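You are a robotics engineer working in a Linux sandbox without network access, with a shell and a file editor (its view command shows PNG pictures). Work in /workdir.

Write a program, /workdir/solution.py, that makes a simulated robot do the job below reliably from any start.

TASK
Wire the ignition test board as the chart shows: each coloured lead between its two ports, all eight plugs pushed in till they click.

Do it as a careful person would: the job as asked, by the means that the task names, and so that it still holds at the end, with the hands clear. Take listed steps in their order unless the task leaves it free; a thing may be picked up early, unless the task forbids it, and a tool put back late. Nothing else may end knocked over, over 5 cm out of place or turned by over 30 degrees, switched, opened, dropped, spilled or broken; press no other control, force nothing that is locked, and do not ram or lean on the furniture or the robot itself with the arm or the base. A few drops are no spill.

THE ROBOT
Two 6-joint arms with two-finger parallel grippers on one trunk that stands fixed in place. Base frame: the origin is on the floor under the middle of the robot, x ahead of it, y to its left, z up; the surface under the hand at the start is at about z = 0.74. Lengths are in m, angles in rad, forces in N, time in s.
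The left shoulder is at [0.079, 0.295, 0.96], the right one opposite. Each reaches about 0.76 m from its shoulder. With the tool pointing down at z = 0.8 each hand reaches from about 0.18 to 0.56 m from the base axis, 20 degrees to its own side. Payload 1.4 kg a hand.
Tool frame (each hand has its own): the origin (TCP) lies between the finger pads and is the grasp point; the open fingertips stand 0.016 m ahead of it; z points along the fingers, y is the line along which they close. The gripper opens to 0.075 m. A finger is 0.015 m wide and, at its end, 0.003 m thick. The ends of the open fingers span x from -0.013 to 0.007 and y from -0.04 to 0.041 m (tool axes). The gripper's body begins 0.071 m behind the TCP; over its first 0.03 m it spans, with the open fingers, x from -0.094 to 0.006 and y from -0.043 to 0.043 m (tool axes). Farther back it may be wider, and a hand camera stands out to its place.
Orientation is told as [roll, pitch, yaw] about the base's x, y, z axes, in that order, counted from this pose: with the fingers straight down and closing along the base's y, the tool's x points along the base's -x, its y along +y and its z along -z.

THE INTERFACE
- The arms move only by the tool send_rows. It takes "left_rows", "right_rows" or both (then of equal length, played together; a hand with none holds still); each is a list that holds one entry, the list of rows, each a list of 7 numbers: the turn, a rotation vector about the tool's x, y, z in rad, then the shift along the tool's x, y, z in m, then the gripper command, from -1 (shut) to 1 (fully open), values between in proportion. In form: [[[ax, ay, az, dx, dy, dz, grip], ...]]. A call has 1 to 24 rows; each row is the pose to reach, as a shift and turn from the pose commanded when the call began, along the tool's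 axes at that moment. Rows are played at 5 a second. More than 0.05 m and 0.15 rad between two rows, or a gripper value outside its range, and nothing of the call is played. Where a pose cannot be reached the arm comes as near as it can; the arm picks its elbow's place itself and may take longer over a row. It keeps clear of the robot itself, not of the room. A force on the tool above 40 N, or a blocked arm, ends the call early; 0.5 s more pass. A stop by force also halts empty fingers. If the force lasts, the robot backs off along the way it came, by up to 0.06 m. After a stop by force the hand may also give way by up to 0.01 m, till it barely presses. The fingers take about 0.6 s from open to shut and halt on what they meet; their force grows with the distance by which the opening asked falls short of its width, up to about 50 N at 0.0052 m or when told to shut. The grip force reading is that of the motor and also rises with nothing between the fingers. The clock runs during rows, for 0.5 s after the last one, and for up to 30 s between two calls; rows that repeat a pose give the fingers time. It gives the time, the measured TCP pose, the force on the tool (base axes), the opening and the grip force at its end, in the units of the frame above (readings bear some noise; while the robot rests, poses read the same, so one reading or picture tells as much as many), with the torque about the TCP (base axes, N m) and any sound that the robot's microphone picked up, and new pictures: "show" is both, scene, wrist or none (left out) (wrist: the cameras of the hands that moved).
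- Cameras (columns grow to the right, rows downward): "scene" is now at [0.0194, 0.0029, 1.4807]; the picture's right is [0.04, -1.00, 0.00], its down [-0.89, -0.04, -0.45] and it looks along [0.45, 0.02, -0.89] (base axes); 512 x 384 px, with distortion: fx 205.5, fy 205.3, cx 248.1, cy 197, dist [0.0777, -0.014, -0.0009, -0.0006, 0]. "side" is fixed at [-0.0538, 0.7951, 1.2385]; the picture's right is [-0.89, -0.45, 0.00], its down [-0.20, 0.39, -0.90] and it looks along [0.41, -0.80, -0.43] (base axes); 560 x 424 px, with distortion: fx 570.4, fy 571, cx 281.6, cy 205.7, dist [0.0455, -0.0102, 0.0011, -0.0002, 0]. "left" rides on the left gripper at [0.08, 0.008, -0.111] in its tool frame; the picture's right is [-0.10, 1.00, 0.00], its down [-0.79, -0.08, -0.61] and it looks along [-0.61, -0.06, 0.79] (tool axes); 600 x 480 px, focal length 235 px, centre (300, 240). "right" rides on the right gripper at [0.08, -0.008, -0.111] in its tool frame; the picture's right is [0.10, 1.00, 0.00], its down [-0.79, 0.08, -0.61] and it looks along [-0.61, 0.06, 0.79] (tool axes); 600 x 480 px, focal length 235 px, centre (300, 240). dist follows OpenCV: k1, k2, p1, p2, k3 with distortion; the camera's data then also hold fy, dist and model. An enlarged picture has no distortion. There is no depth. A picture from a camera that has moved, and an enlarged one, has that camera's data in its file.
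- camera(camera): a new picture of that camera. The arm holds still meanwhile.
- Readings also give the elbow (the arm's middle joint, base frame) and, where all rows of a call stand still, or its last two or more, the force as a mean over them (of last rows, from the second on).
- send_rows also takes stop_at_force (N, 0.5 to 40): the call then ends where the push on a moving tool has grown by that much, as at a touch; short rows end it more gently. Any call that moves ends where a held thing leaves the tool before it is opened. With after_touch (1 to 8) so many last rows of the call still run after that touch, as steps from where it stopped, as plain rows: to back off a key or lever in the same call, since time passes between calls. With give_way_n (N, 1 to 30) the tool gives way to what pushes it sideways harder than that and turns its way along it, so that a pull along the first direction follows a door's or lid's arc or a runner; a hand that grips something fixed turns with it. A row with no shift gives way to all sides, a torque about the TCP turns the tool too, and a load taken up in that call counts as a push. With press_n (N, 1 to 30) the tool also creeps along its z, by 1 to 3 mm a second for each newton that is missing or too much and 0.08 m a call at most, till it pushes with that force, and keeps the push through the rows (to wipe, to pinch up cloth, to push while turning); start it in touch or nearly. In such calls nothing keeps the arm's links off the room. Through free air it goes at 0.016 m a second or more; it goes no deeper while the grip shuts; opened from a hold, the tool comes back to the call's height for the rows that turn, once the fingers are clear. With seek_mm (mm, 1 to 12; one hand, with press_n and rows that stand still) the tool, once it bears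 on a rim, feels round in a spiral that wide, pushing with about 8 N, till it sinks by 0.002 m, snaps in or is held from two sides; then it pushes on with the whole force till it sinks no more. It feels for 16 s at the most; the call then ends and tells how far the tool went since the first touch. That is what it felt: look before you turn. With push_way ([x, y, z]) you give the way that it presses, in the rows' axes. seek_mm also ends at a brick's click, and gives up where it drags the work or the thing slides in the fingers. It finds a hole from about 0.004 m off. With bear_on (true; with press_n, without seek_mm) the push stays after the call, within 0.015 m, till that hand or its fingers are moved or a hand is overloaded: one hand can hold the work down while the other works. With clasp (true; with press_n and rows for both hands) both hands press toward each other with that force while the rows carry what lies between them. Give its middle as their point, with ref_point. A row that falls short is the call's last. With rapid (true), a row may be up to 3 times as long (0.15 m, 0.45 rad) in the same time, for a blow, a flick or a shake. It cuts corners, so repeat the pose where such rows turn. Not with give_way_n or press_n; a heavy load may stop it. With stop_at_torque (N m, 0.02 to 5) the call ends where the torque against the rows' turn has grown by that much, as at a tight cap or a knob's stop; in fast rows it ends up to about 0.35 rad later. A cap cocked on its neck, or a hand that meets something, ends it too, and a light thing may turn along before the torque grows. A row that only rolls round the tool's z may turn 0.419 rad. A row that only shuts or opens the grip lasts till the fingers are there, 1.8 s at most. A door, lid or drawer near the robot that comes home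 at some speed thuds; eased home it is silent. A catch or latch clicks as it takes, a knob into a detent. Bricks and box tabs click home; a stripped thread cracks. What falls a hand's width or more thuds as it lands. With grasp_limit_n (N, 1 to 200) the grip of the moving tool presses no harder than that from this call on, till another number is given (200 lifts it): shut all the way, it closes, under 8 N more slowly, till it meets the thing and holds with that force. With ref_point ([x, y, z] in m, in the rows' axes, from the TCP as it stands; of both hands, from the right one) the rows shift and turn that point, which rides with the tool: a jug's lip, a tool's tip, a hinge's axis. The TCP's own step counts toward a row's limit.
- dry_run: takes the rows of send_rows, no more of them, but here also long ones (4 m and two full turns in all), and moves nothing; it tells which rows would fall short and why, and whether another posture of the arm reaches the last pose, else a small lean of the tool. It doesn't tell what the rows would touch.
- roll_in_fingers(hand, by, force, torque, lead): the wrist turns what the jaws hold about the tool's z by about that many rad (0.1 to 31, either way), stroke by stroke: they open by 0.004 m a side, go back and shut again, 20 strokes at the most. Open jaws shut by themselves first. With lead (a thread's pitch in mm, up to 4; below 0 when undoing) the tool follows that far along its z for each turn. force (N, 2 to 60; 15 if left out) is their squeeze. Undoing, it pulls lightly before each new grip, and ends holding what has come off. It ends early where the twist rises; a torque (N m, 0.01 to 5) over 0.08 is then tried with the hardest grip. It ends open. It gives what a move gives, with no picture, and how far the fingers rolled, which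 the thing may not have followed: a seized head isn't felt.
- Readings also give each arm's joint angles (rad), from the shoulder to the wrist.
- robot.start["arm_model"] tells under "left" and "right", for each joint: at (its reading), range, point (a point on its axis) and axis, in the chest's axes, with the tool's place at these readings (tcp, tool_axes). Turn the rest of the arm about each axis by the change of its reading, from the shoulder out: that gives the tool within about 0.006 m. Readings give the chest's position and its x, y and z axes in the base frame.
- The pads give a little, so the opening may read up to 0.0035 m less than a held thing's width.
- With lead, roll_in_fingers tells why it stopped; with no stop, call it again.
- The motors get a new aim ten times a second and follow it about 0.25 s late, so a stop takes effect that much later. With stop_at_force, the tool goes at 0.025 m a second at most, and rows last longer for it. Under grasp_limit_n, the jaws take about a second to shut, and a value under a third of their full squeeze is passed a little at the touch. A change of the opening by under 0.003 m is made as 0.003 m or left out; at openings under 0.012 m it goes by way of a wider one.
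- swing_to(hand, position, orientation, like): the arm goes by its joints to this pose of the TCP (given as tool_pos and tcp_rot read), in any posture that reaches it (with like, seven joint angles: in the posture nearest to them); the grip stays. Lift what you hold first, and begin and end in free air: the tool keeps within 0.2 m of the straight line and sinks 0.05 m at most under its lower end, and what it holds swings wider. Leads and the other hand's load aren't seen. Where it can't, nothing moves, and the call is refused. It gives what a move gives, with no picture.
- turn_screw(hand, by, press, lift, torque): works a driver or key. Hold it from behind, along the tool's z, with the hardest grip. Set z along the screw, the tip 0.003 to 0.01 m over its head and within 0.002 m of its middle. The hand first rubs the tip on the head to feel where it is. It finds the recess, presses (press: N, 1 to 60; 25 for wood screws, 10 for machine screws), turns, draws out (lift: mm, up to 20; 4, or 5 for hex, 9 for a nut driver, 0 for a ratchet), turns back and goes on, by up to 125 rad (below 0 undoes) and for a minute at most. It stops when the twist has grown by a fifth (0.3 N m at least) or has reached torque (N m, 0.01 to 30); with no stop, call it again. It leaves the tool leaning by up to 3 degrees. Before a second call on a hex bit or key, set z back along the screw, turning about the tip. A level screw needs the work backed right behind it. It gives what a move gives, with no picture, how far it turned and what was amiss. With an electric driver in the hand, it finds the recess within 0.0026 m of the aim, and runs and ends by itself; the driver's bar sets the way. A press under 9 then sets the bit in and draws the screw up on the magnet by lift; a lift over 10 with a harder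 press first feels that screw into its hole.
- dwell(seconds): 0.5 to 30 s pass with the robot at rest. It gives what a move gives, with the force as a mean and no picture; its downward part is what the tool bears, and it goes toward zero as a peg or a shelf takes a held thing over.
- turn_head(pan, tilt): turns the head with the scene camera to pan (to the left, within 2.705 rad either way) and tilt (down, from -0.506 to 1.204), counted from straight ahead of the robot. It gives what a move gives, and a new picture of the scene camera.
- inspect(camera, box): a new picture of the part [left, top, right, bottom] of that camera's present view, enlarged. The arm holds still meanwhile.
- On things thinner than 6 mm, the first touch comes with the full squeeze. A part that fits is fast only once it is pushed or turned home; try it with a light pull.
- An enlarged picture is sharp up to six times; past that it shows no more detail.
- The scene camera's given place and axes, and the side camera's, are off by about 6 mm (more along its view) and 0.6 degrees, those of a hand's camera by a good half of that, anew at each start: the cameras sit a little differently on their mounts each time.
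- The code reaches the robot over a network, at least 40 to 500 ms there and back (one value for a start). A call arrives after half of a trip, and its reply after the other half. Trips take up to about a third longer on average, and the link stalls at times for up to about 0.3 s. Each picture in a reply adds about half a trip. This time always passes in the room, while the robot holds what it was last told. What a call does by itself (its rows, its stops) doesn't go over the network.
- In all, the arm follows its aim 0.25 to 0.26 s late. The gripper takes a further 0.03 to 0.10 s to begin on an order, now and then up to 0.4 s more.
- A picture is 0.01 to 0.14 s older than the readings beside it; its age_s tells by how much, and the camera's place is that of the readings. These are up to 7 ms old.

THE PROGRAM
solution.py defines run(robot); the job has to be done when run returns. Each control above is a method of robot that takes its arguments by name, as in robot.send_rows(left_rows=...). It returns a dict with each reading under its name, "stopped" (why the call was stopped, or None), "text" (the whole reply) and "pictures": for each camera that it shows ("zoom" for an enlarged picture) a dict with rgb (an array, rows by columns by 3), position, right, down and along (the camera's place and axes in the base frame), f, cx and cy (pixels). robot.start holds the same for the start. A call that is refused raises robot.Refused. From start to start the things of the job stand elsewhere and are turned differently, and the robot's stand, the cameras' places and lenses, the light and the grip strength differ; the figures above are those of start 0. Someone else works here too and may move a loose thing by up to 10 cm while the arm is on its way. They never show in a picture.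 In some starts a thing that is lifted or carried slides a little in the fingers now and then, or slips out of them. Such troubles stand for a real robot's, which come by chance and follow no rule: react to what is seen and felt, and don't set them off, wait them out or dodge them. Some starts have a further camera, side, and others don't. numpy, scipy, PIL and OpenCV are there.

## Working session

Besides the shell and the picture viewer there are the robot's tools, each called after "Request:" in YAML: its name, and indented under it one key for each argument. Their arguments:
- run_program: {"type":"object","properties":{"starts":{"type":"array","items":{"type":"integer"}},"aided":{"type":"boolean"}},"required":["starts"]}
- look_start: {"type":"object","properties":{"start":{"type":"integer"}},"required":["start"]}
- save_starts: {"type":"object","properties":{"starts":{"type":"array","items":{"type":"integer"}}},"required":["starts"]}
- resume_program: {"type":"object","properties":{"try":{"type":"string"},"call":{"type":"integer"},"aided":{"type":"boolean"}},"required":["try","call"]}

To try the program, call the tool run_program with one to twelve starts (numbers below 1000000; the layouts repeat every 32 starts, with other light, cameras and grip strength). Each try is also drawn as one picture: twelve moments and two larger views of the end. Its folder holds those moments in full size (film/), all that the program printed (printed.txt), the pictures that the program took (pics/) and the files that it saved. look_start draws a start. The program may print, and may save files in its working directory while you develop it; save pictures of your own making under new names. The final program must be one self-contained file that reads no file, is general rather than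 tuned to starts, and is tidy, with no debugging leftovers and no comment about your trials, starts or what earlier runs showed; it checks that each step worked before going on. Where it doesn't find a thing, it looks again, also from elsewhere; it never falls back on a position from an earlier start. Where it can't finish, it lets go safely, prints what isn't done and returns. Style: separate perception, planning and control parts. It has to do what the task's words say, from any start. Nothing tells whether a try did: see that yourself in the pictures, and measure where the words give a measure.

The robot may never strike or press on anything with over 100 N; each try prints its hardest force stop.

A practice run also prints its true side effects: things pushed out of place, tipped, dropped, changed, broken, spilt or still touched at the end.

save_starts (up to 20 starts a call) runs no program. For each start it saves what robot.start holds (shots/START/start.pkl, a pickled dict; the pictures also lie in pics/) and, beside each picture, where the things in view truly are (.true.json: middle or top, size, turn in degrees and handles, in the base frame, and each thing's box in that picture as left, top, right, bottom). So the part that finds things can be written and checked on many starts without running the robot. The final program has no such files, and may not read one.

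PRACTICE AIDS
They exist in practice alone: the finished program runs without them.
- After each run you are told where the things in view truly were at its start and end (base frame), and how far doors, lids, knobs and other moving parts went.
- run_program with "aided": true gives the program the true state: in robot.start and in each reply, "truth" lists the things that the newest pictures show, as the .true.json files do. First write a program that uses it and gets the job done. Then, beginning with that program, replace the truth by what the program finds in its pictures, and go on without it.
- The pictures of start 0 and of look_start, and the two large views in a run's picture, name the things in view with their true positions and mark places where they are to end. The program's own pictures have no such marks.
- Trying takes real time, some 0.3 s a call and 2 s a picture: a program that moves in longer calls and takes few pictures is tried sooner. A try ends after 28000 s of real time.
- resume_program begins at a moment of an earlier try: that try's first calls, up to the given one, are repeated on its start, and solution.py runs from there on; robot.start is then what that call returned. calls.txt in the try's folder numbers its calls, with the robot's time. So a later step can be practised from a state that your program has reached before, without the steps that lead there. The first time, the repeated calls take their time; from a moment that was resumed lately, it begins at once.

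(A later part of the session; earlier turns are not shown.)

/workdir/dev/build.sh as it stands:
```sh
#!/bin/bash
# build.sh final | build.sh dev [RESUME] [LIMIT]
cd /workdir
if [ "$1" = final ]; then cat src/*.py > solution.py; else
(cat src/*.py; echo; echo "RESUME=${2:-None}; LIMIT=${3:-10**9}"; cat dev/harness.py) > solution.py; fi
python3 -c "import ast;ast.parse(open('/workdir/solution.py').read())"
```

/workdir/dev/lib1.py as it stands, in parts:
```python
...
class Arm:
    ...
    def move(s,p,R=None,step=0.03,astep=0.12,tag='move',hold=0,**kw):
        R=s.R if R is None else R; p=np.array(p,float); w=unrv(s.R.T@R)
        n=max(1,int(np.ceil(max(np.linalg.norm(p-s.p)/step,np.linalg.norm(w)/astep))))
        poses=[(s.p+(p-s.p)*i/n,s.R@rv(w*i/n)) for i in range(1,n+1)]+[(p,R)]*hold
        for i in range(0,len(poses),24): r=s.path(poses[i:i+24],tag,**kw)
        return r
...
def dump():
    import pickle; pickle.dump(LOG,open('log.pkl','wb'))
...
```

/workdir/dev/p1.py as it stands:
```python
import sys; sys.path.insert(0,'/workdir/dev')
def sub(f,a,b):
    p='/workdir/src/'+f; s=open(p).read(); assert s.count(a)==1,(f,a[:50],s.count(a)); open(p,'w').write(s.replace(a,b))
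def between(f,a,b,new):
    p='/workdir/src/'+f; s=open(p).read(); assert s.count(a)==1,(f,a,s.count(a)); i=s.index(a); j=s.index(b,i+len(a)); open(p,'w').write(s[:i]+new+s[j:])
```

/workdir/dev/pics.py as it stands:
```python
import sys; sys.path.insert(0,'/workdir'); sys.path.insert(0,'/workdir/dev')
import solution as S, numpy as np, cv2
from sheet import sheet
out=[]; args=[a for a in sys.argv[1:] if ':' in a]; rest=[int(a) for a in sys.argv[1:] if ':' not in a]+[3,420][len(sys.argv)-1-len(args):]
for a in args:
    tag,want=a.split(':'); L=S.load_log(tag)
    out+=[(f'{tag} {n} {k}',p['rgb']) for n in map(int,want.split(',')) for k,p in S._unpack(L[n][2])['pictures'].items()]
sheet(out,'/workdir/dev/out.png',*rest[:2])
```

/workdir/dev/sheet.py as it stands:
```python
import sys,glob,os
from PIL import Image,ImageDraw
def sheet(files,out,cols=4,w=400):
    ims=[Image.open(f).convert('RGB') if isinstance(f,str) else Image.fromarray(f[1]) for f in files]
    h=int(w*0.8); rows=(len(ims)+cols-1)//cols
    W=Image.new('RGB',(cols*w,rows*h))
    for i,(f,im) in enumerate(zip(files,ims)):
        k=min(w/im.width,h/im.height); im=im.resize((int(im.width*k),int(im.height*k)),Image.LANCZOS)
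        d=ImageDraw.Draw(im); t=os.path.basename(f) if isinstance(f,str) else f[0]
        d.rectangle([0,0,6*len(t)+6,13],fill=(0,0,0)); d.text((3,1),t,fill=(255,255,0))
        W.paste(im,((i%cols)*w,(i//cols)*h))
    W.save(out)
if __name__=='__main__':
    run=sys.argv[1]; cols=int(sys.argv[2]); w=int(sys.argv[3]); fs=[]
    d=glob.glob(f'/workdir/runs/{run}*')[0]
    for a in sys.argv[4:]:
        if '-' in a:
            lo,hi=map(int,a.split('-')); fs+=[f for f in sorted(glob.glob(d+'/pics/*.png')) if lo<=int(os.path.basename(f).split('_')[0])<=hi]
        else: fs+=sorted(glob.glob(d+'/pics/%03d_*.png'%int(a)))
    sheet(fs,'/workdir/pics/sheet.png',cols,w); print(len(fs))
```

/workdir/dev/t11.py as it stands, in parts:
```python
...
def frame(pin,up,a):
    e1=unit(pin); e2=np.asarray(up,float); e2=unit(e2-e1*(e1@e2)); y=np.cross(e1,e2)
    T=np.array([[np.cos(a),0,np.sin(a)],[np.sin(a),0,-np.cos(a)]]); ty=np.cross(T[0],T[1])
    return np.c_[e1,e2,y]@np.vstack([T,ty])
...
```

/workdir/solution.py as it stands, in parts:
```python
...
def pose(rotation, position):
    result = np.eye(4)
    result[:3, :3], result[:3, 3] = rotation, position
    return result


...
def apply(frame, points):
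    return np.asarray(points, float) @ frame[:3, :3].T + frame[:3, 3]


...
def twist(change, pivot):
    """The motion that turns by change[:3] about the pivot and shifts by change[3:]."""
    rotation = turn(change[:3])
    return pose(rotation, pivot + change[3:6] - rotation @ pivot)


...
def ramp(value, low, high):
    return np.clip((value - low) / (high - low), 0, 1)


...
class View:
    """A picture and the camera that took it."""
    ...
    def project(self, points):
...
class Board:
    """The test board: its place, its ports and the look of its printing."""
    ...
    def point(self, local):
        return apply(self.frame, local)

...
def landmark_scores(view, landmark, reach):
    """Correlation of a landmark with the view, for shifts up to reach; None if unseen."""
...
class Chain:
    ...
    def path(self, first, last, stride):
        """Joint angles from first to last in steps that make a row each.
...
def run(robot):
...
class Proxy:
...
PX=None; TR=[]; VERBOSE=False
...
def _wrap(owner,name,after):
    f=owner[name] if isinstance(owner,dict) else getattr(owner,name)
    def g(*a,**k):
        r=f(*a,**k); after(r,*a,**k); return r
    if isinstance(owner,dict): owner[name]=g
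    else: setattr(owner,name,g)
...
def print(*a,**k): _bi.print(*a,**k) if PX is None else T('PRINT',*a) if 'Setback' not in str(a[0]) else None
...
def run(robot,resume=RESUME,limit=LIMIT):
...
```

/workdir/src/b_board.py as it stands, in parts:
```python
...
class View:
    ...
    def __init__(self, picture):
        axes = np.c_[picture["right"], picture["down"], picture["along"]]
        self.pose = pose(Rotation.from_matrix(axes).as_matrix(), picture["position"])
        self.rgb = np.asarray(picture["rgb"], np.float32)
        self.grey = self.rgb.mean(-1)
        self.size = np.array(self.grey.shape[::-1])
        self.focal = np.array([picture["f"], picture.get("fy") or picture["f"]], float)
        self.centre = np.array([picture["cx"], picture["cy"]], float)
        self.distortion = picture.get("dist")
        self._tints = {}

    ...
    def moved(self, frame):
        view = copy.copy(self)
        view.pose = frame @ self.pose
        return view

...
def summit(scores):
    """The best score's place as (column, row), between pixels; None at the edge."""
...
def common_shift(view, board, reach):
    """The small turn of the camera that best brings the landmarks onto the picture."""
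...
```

View /workdir/runs/040_start9/film.png

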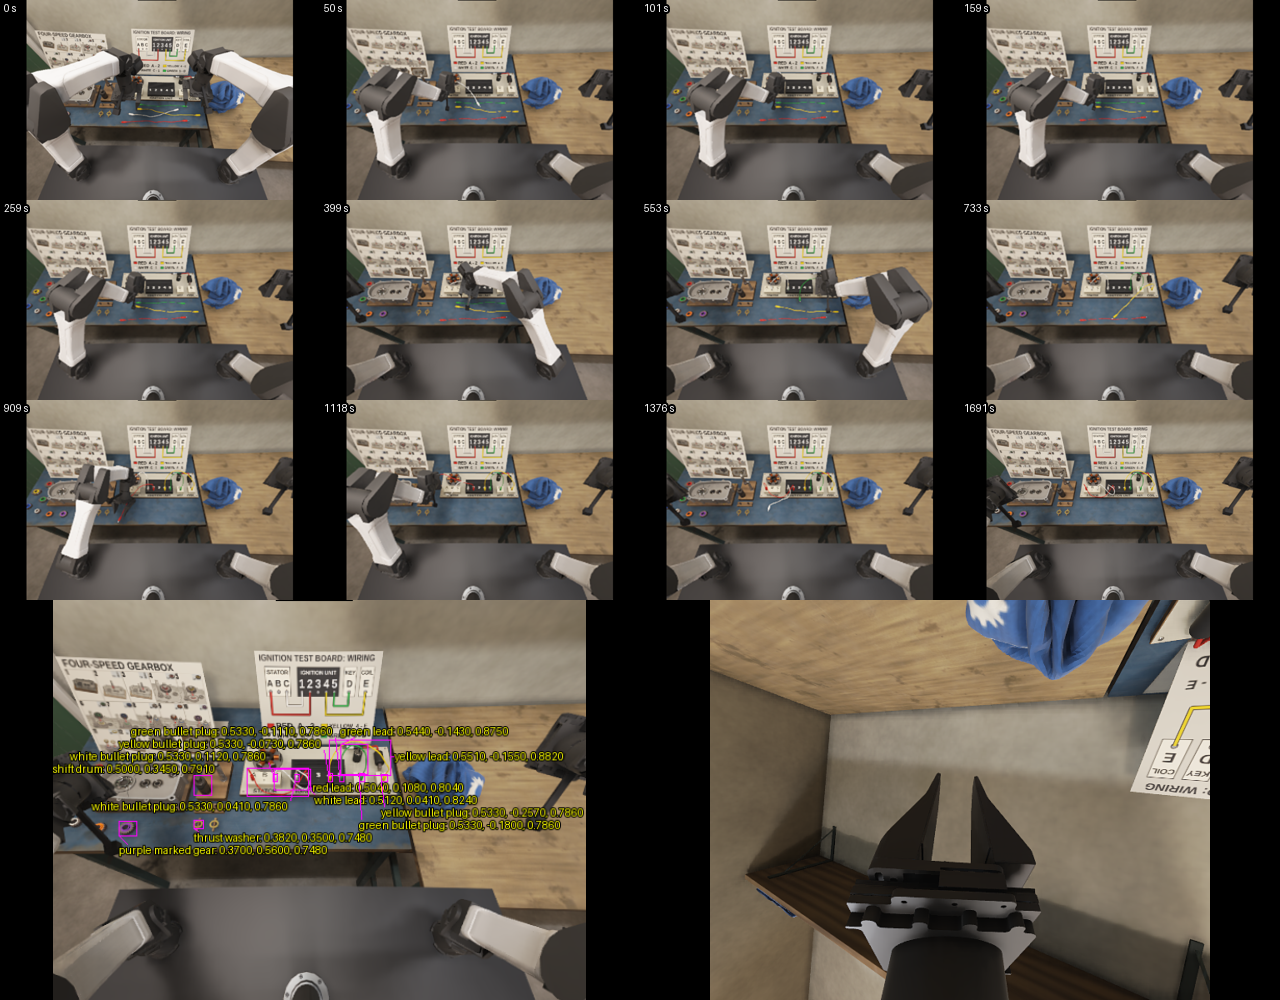

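```bash
cd /workdir; awk '$1>=56 && $1<=125' runs/040_start9/trace.txt | cut -c1-160; python3 dev/pics.py 040.9:74,78,983,988 2 600
```

```text
 56  stands white C False [0.0] 0.06
 56 CHOOSE t=68 left white 1 -24.35 [-91.0 5.1 -33.4] hd-147 dip16 truth-err[1.8 0.1 -1.9] dip17 lean29 roll12 c0.4 crowd [0.0, 0.0, 1.0, 0.0, 0.0, 0.0, 0.0]
 58  loc  err[-11.4 17.8 0.0][2.5 2.5 -0.6]
 59  plug [-92.8 5.1 -31.1] hd-148 dip16 sh0.89 truth-err[-0.0 0.1 0.3] dip17 miss [35.2 -22.5 -66.3]
 59  replan lean29 roll12 c0.4
 61  plug [-95.9 5.3 -32.3] hd-147 dip17 sh0.84 truth-err[-3.1 0.3 -1.0] dip17 miss [-2.2 0.3 -24.1]
 63  plug [-94.6 7.5 -32.9] hd-147 dip16 sh0.84 truth-err[-1.8 2.5 -1.5] dip16 miss [-1.9 2.3 -12.0]
 65  plug [-93.0 7.1 -32.9] hd-148 dip16 sh0.87 truth-err[-2.2 3.1 -1.5] dip16 miss [-1.1 -1.2 -9.5]
 67  plug [-93.9 6.9 -32.3] hd-144 dip18 sh0.83 truth-err[-2.0 2.7 -2.1] dip19 miss [1.7 2.3 -0.4]
 67  closein True open21 [1.7 2.3 0.4] lean33
 68  grip 0.0 0.0098
 70  held out13.2 deep6.7 y0.7 lean31.7 yaw1.0 sh0.69 w9.8 truth-err[0.1 1.7 -0.5] dip18
 73  loc tip[0.7 0.6 32.0] tilt[-0.9 -0.0] err[-12.0 -21.8 -14.0][2.9 3.6 0.2]
 74  held out13.3 deep5.1 y0.7 lean30.8 yaw0.4 sh0.85 w9.8 truth-err[2.2 -37.7 -0.2] dip89
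 76  loc tip[-2.9 1.1 3.4] tilt[-0.5 0.2]
 78  loc tip[-0.9 0.4 5.9] tilt[-0.2 0.2]
 80  loc tip[-0.7 0.4 2.2] tilt[-0.7 0.5]
 82  loc tip[1.6 -0.4 2.4] tilt[-0.8 0.4]
 83  held out13.3 deep5.8 y0.7 lean31.1 yaw0.4 sh0.85 w9.8 truth-err[0.7 -38.2 -0.5] dip89
 85  NOLOC tip[1.1 -0.0 -3.8] tilt[-1.1 0.6] err[-11.7 -20.4 -14.3][2.9 4.0 0.3]
 87  loc tip[5.0 -0.8 -0.4] tilt[-1.2 1.0]
 89  loc tip[0.3 0.4 7.3] tilt[-1.0 0.7]
 90  held out13.3 deep4.7 y0.7 lean30.0 yaw0.3 sh0.84 w9.8 truth-err[2.2 -37.7 -0.9] dip89
 92  loc tip[2.2 0.0 4.8] tilt[-2.3 0.9]
 94  loc tip[0.8 -1.6 7.2] tilt[0.0 0.0]
 96  loc tip[3.5 -1.2 4.5] tilt[-0.4 0.2]
 98  loc tip[2.8 0.9 2.8] tilt[-0.6 0.3]
 99  held out13.3 deep4.7 y0.7 lean30.2 yaw0.2 sh0.83 w9.8 truth-err[2.4 -38.6 -0.8] dip88
101  loc tip[2.3 1.3 -2.7] tilt[-0.9 0.4]
102  press 8 slant0.0
103  loc tip[7.2 -0.6 -15.0] tilt[-1.3 1.1]
104  held out13.3 deep5.0 y0.6 lean30.3 yaw0.2 sh0.80 w9.8 truth-err[0.8 -37.3 -0.9] dip89
106  loc tip[1.4 -0.4 5.9] tilt[0.5 -0.1]
107  held out13.3 deep4.7 y0.6 lean30.1 yaw0.2 sh0.83 w9.8 truth-err[1.2 -38.2 -0.0] dip87
109  loc tip[-1.7 0.7 3.2] tilt[0.4 0.0]
111  loc tip[0.1 0.0 2.8] tilt[-0.3 -0.1]
112  held out13.3 deep4.8 y0.7 lean30.1 yaw0.2 sh0.84 w9.8 truth-err[1.4 -37.9 -0.2] dip87
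114  loc tip[-1.8 -0.9 -1.9] tilt[0.1 0.1]
115  press 8 slant0.0
116  loc tip[-0.7 -2.5 -9.5] tilt[-0.7 0.2]
117  held out13.3 deep4.8 y0.6 lean30.1 yaw0.1 sh0.86 w9.8 truth-err[1.0 -36.8 -0.5] dip88
119  press 18 slant0.0
120  loc tip[5.4 -3.0 -17.7] tilt[-1.6 1.1]
121  held out13.3 deep4.8 y0.6 lean29.8 yaw0.1 sh0.83 w9.8 truth-err[2.2 -38.2 -0.7] dip89
122  press -0 slant0.0
125  loc tip[1.2 2.5 29.6] tilt[0.3 -0.2] err[-11.6 -21.9 -14.8][2.9 3.5 0.2]
```

```bash
cd /workdir; python3 dev/pics.py 040.9:73,85,986,1020 2 600; awk '$1>=967 && $1<=1035' runs/040_start9/trace.txt | grep -v "hardest" | cut -c1-160 | grep -i "loc"; grep -c . runs/040_start9/trace.txt; for s in runs/040_*; do echo $s $(grep -o "truth-err\[[^]]*\]" $s/trace.txt | tr -d '[]' | sed 's/truth-err//' | awk '{if ($2>20||$2<-20) n++} END {print n+0}'); done
```

```text
969  loc  err[-9.9 15.0 11.3][1.6 2.6 -0.5]
986  NOLOC tip[-5.5 2.7 23.2] tilt[3.3 -0.9] err[-15.6 -24.3 -9.5][2.6 2.7 0.6]
988  NOLOC tip[-13.2 5.3 31.1] tilt[6.9 -1.6] err[-15.3 -24.6 -9.9][2.6 2.7 0.6]
990  NOLOC tip[-19.8 7.8 38.7] tilt[10.1 -2.3] err[-14.9 -24.8 -10.1][2.6 2.7 0.6]
995  loc tip[186.3 -38.5 -28.0] tilt[-36.9 42.9] err[-7.3 18.4 8.8][1.6 2.1 -1.2]
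1003  loc  err[-9.4 15.1 10.2][1.5 2.6 -0.8]
1020  NOLOC tip[-5.4 3.0 23.2] tilt[3.4 -0.7] err[-15.5 -24.4 -9.5][2.6 2.7 0.6]
1022  NOLOC tip[-12.6 6.2 30.2] tilt[6.6 -1.4] err[-15.2 -24.6 -9.9][2.6 2.7 0.6]
1024  NOLOC tip[-19.8 8.7 36.8] tilt[9.7 -2.2] err[-14.9 -24.8 -10.2][2.6 2.7 0.6]
1029  loc tip[176.6 16.9 -23.8] tilt[-41.4 37.9] err[-7.7 18.2 8.2][2.3 2.2 -0.8]
1374
runs/040_start12 0
runs/040_start19 13
runs/040_start2 0
runs/040_start23 0
runs/040_start25 0
runs/040_start3 0
runs/040_start4 0
runs/040_start5 0
runs/040_start6 0
runs/040_start7 0
runs/040_start8 0
runs/040_start9 51
```

View /workdir/dev/out.png

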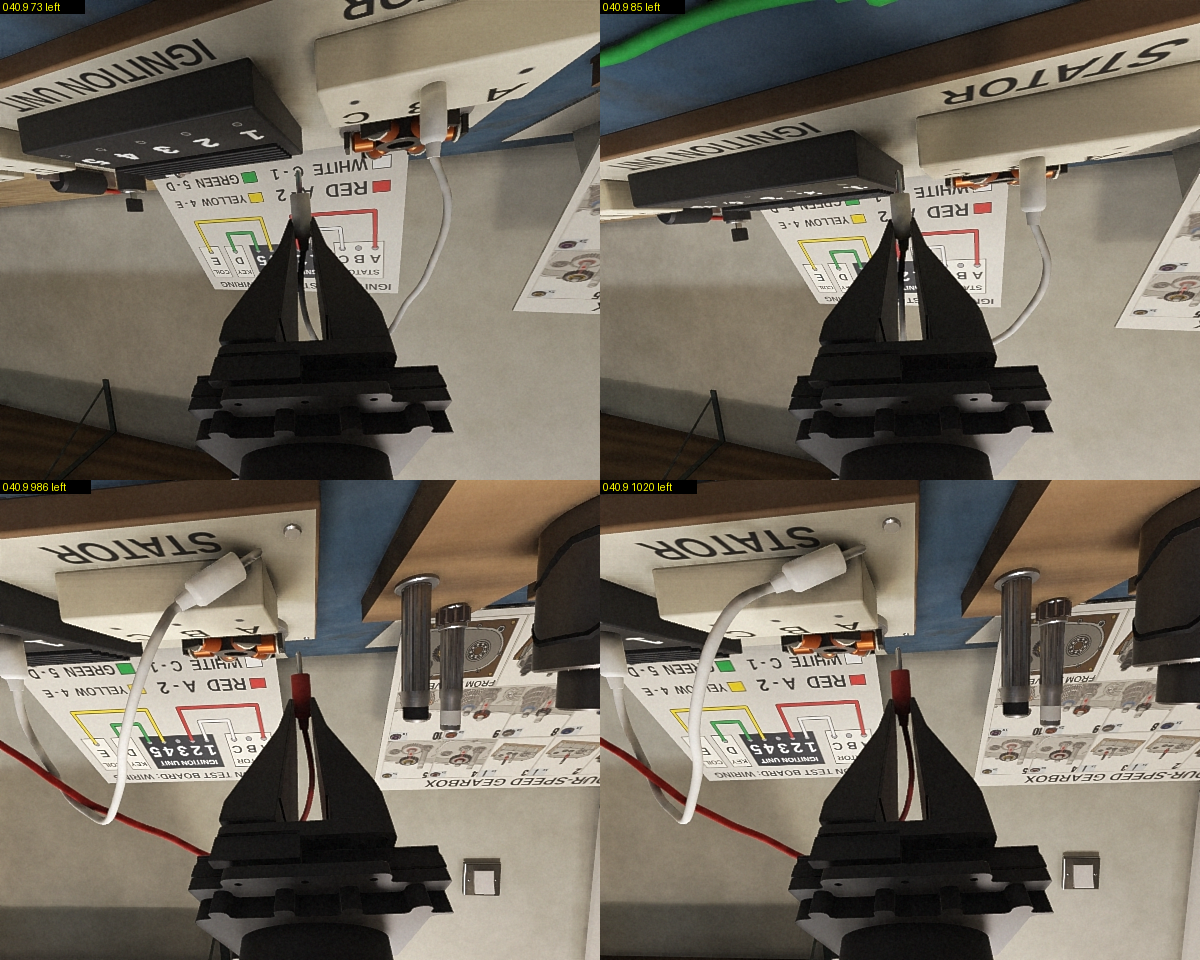

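```bash
cd /workdir; awk '$1>=12 && $1<=36' runs/040_start9/trace.txt | cut -c1-160; cat dev/ev_reg.py | head -40; cat dev/mkset.py | head -30
```

```text
 12 CHOOSE t=9 left white C 1.56 [-150.8 196.2 -35.7] hd81 dip1 truth-err[0.7 1.0 -1.7] dip0 lean33 roll-0 c0.0 crowd [0.0, 0.0, 0.0, 0.0, 0.0, 0.0, 0.0, 0.0]
 14  loc  err[-3.4 17.0 9.0][2.8 1.7 -0.8]
 15  plug [-151.6 196.2 -33.5] hd81 dip-0 sh0.91 truth-err[-0.1 0.9 0.5] dip0 miss [-19.4 8.5 -64.1]
 15  replan lean33 roll-0 c0.0
 17  plug [-153.3 196.3 -34.2] hd81 dip-0 sh0.91 truth-err[-1.9 1.0 -0.2] dip0 miss [1.4 -2.6 -24.9]
 19  plug [-153.8 197.4 -34.6] hd81 dip-1 sh0.91 truth-err[-2.3 2.2 -0.6] dip0 miss [0.5 0.7 -9.8]
 21  plug [-153.7 199.5 -35.0] hd81 dip-0 sh0.90 truth-err[-2.2 4.3 -1.0] dip0 miss [0.6 0.3 -3.5]
 23  plug [-153.7 199.6 -35.0] hd81 dip-1 sh0.90 truth-err[-2.3 4.4 -1.0] dip0 miss [0.7 0.2 -3.9]
 25  plug [-153.5 199.8 -35.8] hd81 dip-0 sh0.90 truth-err[-2.1 4.6 -1.8] dip0 miss [0.8 0.1 -4.2]
 25  closein True open26 [0.8 0.1 4.2] lean36
 26  grip 0.0 0.0098
 28  held out13.6 deep3.4 y0.6 lean35.2 yaw0.8 sh0.83 w9.8 truth-err[-0.4 1.9 0.2] dip0
 31  loc tip[11.1 31.4 17.0] tilt[-0.9 -0.0] err[-13.9 -21.7 -12.4][2.7 2.7 0.1]
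 32  held out13.7 deep1.9 y0.7 lean34.1 yaw0.5 sh0.84 w9.8 truth-err[0.8 -38.1 -0.2] dip89
 34  loc tip[2.2 -0.9 3.7] tilt[-0.3 0.3]
 36  loc tip[-0.7 0.3 4.1] tilt[-0.1 0.2]
import sys,pickle,time; sys.path.insert(0,'/workdir')
import solution as S, numpy as np
from solution import *
from multiprocessing import Pool
def one(tag):
    D=pickle.load(open(f'/workdir/dev/set_{tag}.pkl','rb')); out=[]
    b=Board([View(v) for v in D['board'][0]],D['board'][1]); print(len(b.landmarks),[int(b.local(l.middle)[1]*1e3) for l in b.landmarks[20:]])
    for d in D['reg']:
        v=View(d['view']); t0=time.time(); r=register(v,b,d['rough']); p=Plug(*d['held'][0]).tip if d['held'] else v.eye+.17*v.pose[:3,2]
        e=None if r is None or d['old'] is None else (apply(r,p)-apply(d['old'],p))*1e3
        out.append((tag[-1],d['n'],d['rough'],d['old'] is not None,r is not None,bool(d['held']),e,time.time()-t0, None if r is None or not d['held'] else np.round((apply(r,p)-b.ports[d['held'][1]])*1e3,1)))
    return out
if __name__=='__main__':
    R=sum(Pool(2).map(one,sys.argv[1:]),[])
    print('time',np.mean([r[7] for r in R]))
    print('none:',[(r[0],r[1],int(r[2]),int(r[3])) for r in R if not r[4]])
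    print('new:',[(r[0],r[1],r[8] is not None and r[8].tolist()) for r in R if r[4] and not r[3]])
    for h in (0,1):
        E=np.array([r[6] for r in R if r[6] is not None and r[5]==h]); print(h,len(E),E.mean(0).round(2),E.std(0).round(2),np.abs(E).max(0).round(1))
import sys,pickle,copy; sys.path.insert(0,'/workdir/dev')
import importlib, numpy as np
mod,tag=sys.argv[1:3]
S=importlib.import_module(mod); S.print=lambda *a,**k:None
D={'hand':[],'head':[],'reg':[],'fing':[]}
def pv(v): return dict(rgb=v.rgb.astype(np.uint8),position=v.pose[:3,3],right=v.pose[:3,0],down=v.pose[:3,1],along=v.pose[:3,2],f=v.focal[0],fy=v.focal[1],cx=v.centre[0],cy=v.centre[1],dist=v.distortion)
def tru(colour):
    o=S.JOB.board.frame[:3,3]; true=np.round((o-[.4335,.065,.78])/.05)*.05+[.4335,.065,.78]
    return [dict(x,at=S.JOB.board.point(np.array(x['centre'])-true)) for x in S.PX.last.get('truth',[]) if x['name'].startswith(colour) and 'plug' in x['name']]
n=lambda:len(S.PX.log)-1
S._wrap(S._G,'measure_plug',lambda r,v,c,g,sp,sl:D['hand'].append(dict(n=n(),view=pv(v),colour=c,guess=tuple(g),spread=sp,slack=sl,old=r and tuple(r),truth=tru(c))))
S._wrap(S._G,'find_plugs',lambda r,vs,b,c,plan,flat:D['head'].append(dict(n=n(),views=[pv(v) for v in vs],colour=c,plan=(plan[0,0],plan[-1,0],plan[0,-1],plan.shape),flat=flat,seated=set(b.seated),truth=tru(c))) if (not flat or len(vs)==1 or n()<14) else None)
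S._wrap(S._G,'register',lambda r,v,b,rough:D['reg'].append(dict(n=n(),view=pv(v),rough=rough,old=r,held=S.ST.get('tr') and S.ST['tr'].held is not None and S.ST['tr'].side is not None and (tuple(S.ST['tr'].plug),S.ST['tr'].move.port))))
S._wrap(S._G,'measure_fingers',lambda r,v,o:D['fing'].append(dict(n=n(),view=pv(v),opening=o,old=r)))
bi=S.Board.__init__
def b2(self,views,rough): bi(self,views,rough); D['board']=([pv(v) for v in views],rough)
S.Board.__init__=b2
S.run(None,resume=(tag,10**6))
pickle.dump(D,open(f'/workdir/dev/set_{tag}.pkl','wb'))
print(tag,{k:len(v) for k,v in D.items()},S.TR[-1][:80]); print(D['hand'][0]['truth'][0])
```

```bash
cd /workdir; cp solution.py dev/sol040.py; cp -r src dev/src_v4; rm dev/set_023*; cat > dev/mkset2.py <<'E'
import sys,pickle,copy; sys.path.insert(0,'/workdir/dev')
import importlib, numpy as np, cv2
mod,tag=sys.argv[1:3]
S=importlib.import_module(mod); S.print=lambda *a,**k:None
D={'hand':[],'head':[],'reg':[],'steps':[]}
def pv(v): return dict(rgb=cv2.imencode('.png',v.rgb.astype(np.uint8),[cv2.IMWRITE_PNG_COMPRESSION,1])[1],position=v.pose[:3,3],right=v.pose[:3,0],down=v.pose[:3,1],along=v.pose[:3,2],f=v.focal[0],fy=v.focal[1],cx=v.centre[0],cy=v.centre[1],dist=v.distortion)
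def tru(colour=''):
    o=S.JOB.board.frame[:3,3]; true=np.round((o-[.4335,.065,.78])/.05)*.05+[.4335,.065,.78]
    return [dict(x,at=S.JOB.board.point(np.array(x['centre'])-true)) for x in S.PX.last.get('truth',[]) if x['name'].startswith(colour) and 'plug' in x['name']]
n=lambda:len(S.PX.log)-1
def mp(r,v,c,g,sp,sl):
    tr=S.ST['tr']; arm=tr.arm
    D['hand'].append(dict(n=n(),view=pv(v) if (r is None or g.axis[2]<-.9 or sp[0]>.0016) else None,colour=c,guess=tuple(g),spread=sp,slack=sl,old=r and tuple(r),truth=tru(c),tool=arm.tool,held=tuple(tr.move.grasp.held),ports=list(tr.ports),angles=arm.angles,command=arm.command,hand=arm.hand))
S._wrap(S._G,'measure_plug',mp)
def hv(r,job,xs):
    if xs[0]<-.1: D['head'].append(dict(n=n(),views=[pv(v) for v in r],seated=set(job.board.seated),truth=tru(),wires=job.wires,lengths=dict(job.planner.lengths)))
S._wrap(S.Job,'head_views',hv)
def rg(r,v,b,rough):
    if rough or r is None or n()%5==0: D['reg'].append(dict(n=n(),view=pv(v),rough=rough,old=r,seated=set(b.seated),held=S.ST.get('tr') and S.ST['tr'].held is not None and S.ST['tr'].side is not None and (tuple(S.ST['tr'].plug),S.ST['tr'].move.port)))
S._wrap(S._G,'register',rg)
bi=S.Board.__init__
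def b2(self,views,rough): bi(self,views,rough); D['board']=([pv(v) for v in views],rough)
S.Board.__init__=b2
S.run(None,resume=(tag,int(sys.argv[3]) if len(sys.argv)>3 else 10**6))
pickle.dump(D,open(f'/workdir/dev/sets/{tag}.pkl','wb'))
print(tag,{k:len(v) for k,v in D.items()},S.TR[-1][:80])
E
mkdir -p dev/sets; export OMP_NUM_THREADS=1 OPENBLAS_NUM_THREADS=1; time (printf '%s\n' 040.9 040.8 040.3 040.2 040.7 040.19 040.5 040.6 040.12 040.25 040.4 040.23 | timeout 570 xargs -P2 -n1 python3 dev/mkset2.py sol040 2>&1 | grep "^040"); du -sh dev/sets; df -h /workdir | tail -1
```

```text
040.8 {'hand': 237, 'head': 27, 'reg': 67, 'steps': 0, 'board': 2} 1017  grip 0.021 0.0214
040.9 {'hand': 229, 'head': 31, 'reg': 189, 'steps': 0, 'board': 2} 1528  stands red 2 False [0.0] 0
040.3 {'hand': 55, 'head': 13, 'reg': 55, 'steps': 0, 'board': 2} 607  grip 0.021 0.0204
040.2 {'hand': 66, 'head': 12, 'reg': 46, 'steps': 0, 'board': 2} 538  grip 0.021 0.021
040.7 {'hand': 79, 'head': 15, 'reg': 41, 'steps': 0, 'board': 2} 520  grip 0.021 0.0211
040.5 {'hand': 47, 'head': 11, 'reg': 37, 'steps': 0, 'board': 2} 379  grip 0.021 0.0206
040.19 {'hand': 70, 'head': 26, 'reg': 58, 'steps': 0, 'board': 2} 510  grip 0.021 0.0212
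040.6 {'hand': 46, 'head': 10, 'reg': 38, 'steps': 0, 'board': 2} 380  grip 0.021 0.0211
040.12 {'hand': 48, 'head': 10, 'reg': 33, 'steps': 0, 'board': 2} 372  grip 0.021 0.021
410M	dev/sets
/dev/vda        252G  7.5G   74G  10% /
real	9m30.020s
user	16m54.667s
sys	0m7.359s
```

```bash
cd /workdir; export OMP_NUM_THREADS=1 OPENBLAS_NUM_THREADS=1; time (printf '%s\n' 040.25 040.4 040.23 | timeout 570 xargs -P2 -n1 python3 dev/mkset2.py sol040 2>&1 | grep "^040")
cat > dev/sets.py <<'E'
import sys,pickle,glob; sys.path.insert(0,'/workdir')
import numpy as np, cv2, solution as S
from builtins import print
def V(p): return S.View(dict(p,rgb=cv2.imdecode(p['rgb'],1)))
def load(tag):
    D=pickle.load(open(f'/workdir/dev/sets/{tag}.pkl','rb')); b=S.Board([V(v) for v in D['board'][0]],D['board'][1]); return D,b
TAGS=sorted(p.split('/')[-1][:-4] for p in glob.glob('/workdir/dev/sets/*.pkl'))
E
cat > dev/t61.py <<'E'
from sets import *
from solution import *
from builtins import print
from sheet import sheet
D,b=load('040.9'); out=[]
for d in D['reg']:
    if d['n'] in (31,73):
        v=V(d['view']); maps=[landmark_scores(v,l,56) for l in b.landmarks]
        votes=[cv2.dilate(ramp(m,.55,1),np.ones((13,13))) for m in maps if m is not None]
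        t=cv2.GaussianBlur(sum(votes),(0,0),3); print(len(votes),t.max())
        im=v.rgb.astype(np.uint8).copy()
        for l in b.landmarks: cv2.polylines(im,[np.int32(v.project(l.corners))],True,(0,255,0),1)
        out+=[(str(d['n']),im),('v',cv2.applyColorMap(cv2.resize(np.uint8(t/t.max()*255),(600,480)),cv2.COLORMAP_VIRIDIS)[...,::-1])]
sheet(out,'/workdir/dev/out.png',2,600)
E
cd dev; python3 t61.py
```

```text
040.25 {'hand': 42, 'head': 10, 'reg': 31, 'steps': 0, 'board': 2} 352  grip 0.021 0.0209
040.23 {'hand': 29, 'head': 31, 'reg': 23, 'steps': 0, 'board': 2} 404 SETBACK no loose plug was seen within reach
040.4 {'hand': 44, 'head': 27, 'reg': 39, 'steps': 0, 'board': 2} 339 SETBACK the white plug was not under the hand
29 1.5596468
31 5.8342633
real	2m31.356s
user	4m49.025s
sys	0m3.300s
```

View /workdir/dev/out.png

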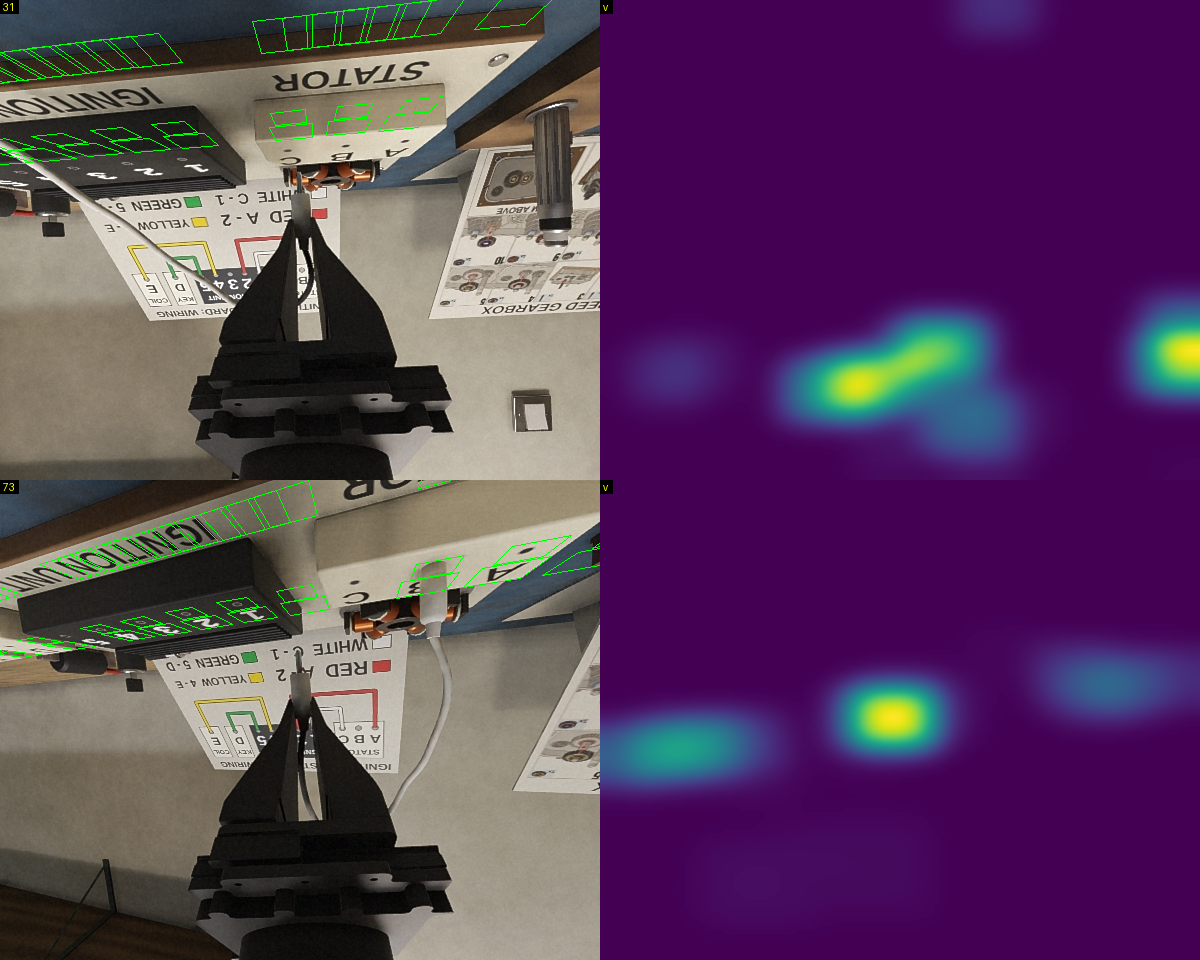

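```bash
cd /workdir/dev; cat > e10.py <<'E'
from p1 import *
between('b_board.py','def common_shift(','# ---- Colours and the chart','''def likely_turns(view, board, reach):
    """The small turns of the camera that bring most landmarks onto the picture, the best first."""
    votes = np.zeros((2 * reach + 1, 2 * reach + 1), np.float32)
    for landmark in board.landmarks:
        scores = landmark_scores(view, landmark, reach)
        if scores is not None:
            votes += cv2.dilate(ramp(scores, 0.55, 1), np.ones((13, 13)))
    votes = cv2.GaussianBlur(votes, (0, 0), 3)
    peaks = np.argwhere((votes == cv2.dilate(votes, np.ones((19, 19)))) & (votes > 0.2 * votes.max()))
    peaks = (np.array(sorted(peaks, key=lambda peak: -votes[tuple(peak)])[:4]) - reach) * 0.8 / view.focal[0]
    return [np.r_[view.pose[:3, :3] @ [down, -right, 0], 0, 0, 0] for down, right in peaks]


def match_landmarks(view, board, change, stages):
    """Refine a camera's turn and shift; gives the weight of the landmarks that then agree, and the result."""
    for reach, spread in stages:
        placed, found = view.moved(twist(change, view.eye)), []
        for landmark in board.landmarks:
            scores = landmark_scores(placed, landmark, reach)
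            peak = None if scores is None or scores.max() < 0.65 else summit(scores)
            if peak is not None:
                found.append((landmark.middle, placed.project(landmark.middle) + peak - reach, scores.max() - 0.55))
        if len(found) < 4:
            return 0.0, change
        points, pixels, merits = (np.array(values) for values in zip(*found))

        def misses(x):
            return view.moved(twist(x, view.eye)).project(points) - pixels

        for scale in (3 * spread, 1.5 * spread, spread):
            weights = 1 / scale / (1 + (misses(change) ** 2).sum(1, keepdims=True) / (2 * scale) ** 2)
            change = least_squares(
                lambda x: np.r_[(misses(x) * weights).ravel(), x[:3] / 0.06, x[3:] / 0.012],
                change, method="lm").x
    agree = np.linalg.norm(misses(change), axis=1) < 1.0
    return merits[agree].sum() * (agree.sum() >= max(5, 0.6 * len(found))), change


def register(view, board, rough):
    """The motion that puts a hand camera where the board shows it to be, or None.

    The holes look alike, so a rough match has to beat those one port to either side.
    """
    def weight(fit):
        return fit[0] * (1 - np.linalg.norm(fit[1][3:]) / 0.1)

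    fine = [(9, 1.2), (4, 0.6), (3, 0.4)]
    fits = [match_landmarks(view, board, np.zeros(6), fine)]
    if rough:
        fits += [match_landmarks(view, board, change, [(22, 4.0), (12, 2.0)] + fine)
                 for change in likely_turns(view, board, 56)]
        best, pitch = max(fits, key=weight)[1], np.r_[0, 0, 0, board.ports["2"] - board.ports["3"]]
        fits += [match_landmarks(view, board, best + way * pitch, [(12, 2.0)] + fine) for way in (-1, 1)]
    best = max(fits, key=weight)
    return twist(best[1], view.eye) if weight(best) > 0 else None


''')
E
python3 e10.py; cd ..; dev/build.sh final; cat > dev/t62.py <<'E'
from sets import *
from solution import *
from builtins import print
from multiprocessing import Pool
import time
FITS=[]
ml=S.match_landmarks
def m2(*a):
    r=ml(*a); FITS.append(r); return r
S.match_landmarks=m2
def one(tag):
    D,b=load(tag); out=[]
    for d in D['reg']:
        if not d['rough']: continue
        v=V(d['view']); FITS.clear(); t0=time.time(); r=S.register(v,b,True); p=v.eye+.17*v.pose[:3,2]
        e=None if r is None or d['old'] is None else np.linalg.norm(apply(r,p)-apply(d['old'],p))*1e3
        best=max(f[0] for f in FITS)
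        alt=0 if r is None else max([f[0] for f in FITS if np.linalg.norm(apply(twist(f[1],v.eye),p)-apply(r,p))>.015]+[0])
        out.append((tag[4:],d['n'],bool(d['held']),d['old'] is not None,r is not None,e,best,alt,time.time()-t0))
    return out
if __name__=='__main__':
    R=sum(Pool(2).map(one,sys.argv[1:] or TAGS,1),[])
    print(len(R),'time',np.mean([r[8] for r in R]))
    print('none:',[(r[0],r[1],int(r[2]),int(r[3])) for r in R if not r[4]])
    print('new:',[(r[0],r[1],round(r[6],1),round(r[7],1)) for r in R if r[4] and not r[3]])
    print('diff:',[(r[0],r[1],round(r[5]),round(r[6],1),round(r[7],1)) for r in R if r[5] and r[5]>2])
    print('close:',[(r[0],r[1],int(r[2]),round(r[6],1),round(r[7],1)) for r in R if r[4] and r[7]>.5*r[6]])
    for h in (0,1): print(h,np.percentile([r[6] for r in R if r[4] and r[2]==h],[0,2,10,50,90]).round(1),np.percentile([r[7] for r in R if r[4] and r[2]==h],[50,90,98,100]).round(1))
E
cd dev; export OMP_NUM_THREADS=1 OPENBLAS_NUM_THREADS=1; time python3 t62.py | sed 's/np.float64//g;s/np.float32//g'
```

```text
384 time 0.44884896526734036
none: [('5', 303, 0, 0), ('5', 306, 0, 0), ('8', 969, 0, 0), ('9', 794, 0, 0), ('9', 812, 0, 0), ('9', 827, 0, 0), ('9', 845, 0, 0), ('9', 864, 0, 0), ('9', 880, 0, 0), ('9', 897, 0, 0), ('9', 917, 0, 0), ('9', 935, 0, 0), ('9', 950, 0, 0), ('9', 990, 1, 0), ('9', 1055, 0, 0), ('9', 1223, 0, 0), ('9', 1243, 0, 0), ('9', 1279, 0, 0)]
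new: [('3', 115, (7.0), 0.0), ('9', 85, (10.2), (0.0)), ('9', 139, (9.8), 0.0), ('9', 223, (9.2), (0.0)), ('9', 238, (9.4), (0.0)), ('9', 244, (9.0), (1.3)), ('9', 326, (9.3), (1.4)), ('9', 337, (9.9), (0.0)), ('9', 986, (4.6), 0.0), ('9', 988, (3.7), 0.0), ('9', 1020, (4.8), (0.0)), ('9', 1022, (3.9), 0.0), ('9', 1024, (2.0), 0.0), ('9', 1085, (6.0), (0.0)), ('9', 1087, (3.2), (0.0)), ('9', 1089, (3.2), (0.0)), ('9', 1117, (6.1), (0.0)), ('9', 1119, (3.1), (0.0)), ('9', 1121, (3.2), (0.0))]
diff: [('9', 31, 38, (9.8), (2.2)), ('9', 73, 38, (10.2), (2.4)), ('9', 125, 38, (9.8), (2.2)), ('9', 156, 38, (9.7), (1.4)), ('9', 213, 38, (10.1), (2.2)), ('9', 216, 38, (10.3), (1.4)), ('9', 246, 37, (10.4), (1.1)), ('9', 269, 37, (2.9), (1.5)), ('9', 278, 38, (10.0), (2.1)), ('9', 350, 38, (10.1), (1.3)), ('9', 364, 38, (10.2), (1.5)), ('9', 367, 38, (10.3), (1.8))]
close: [('9', 269, 1, (2.9), (1.5))]
0 [ 1.9  2.3  3.9  6.3 11.2] [0.  1.9 2.3 3. ]
1 [ 1.8  2.   3.6  7.7 10.2] [1.3 2.3 2.7 3. ]
real	1m43.832s
user	2m58.087s
sys	0m0.404s
```

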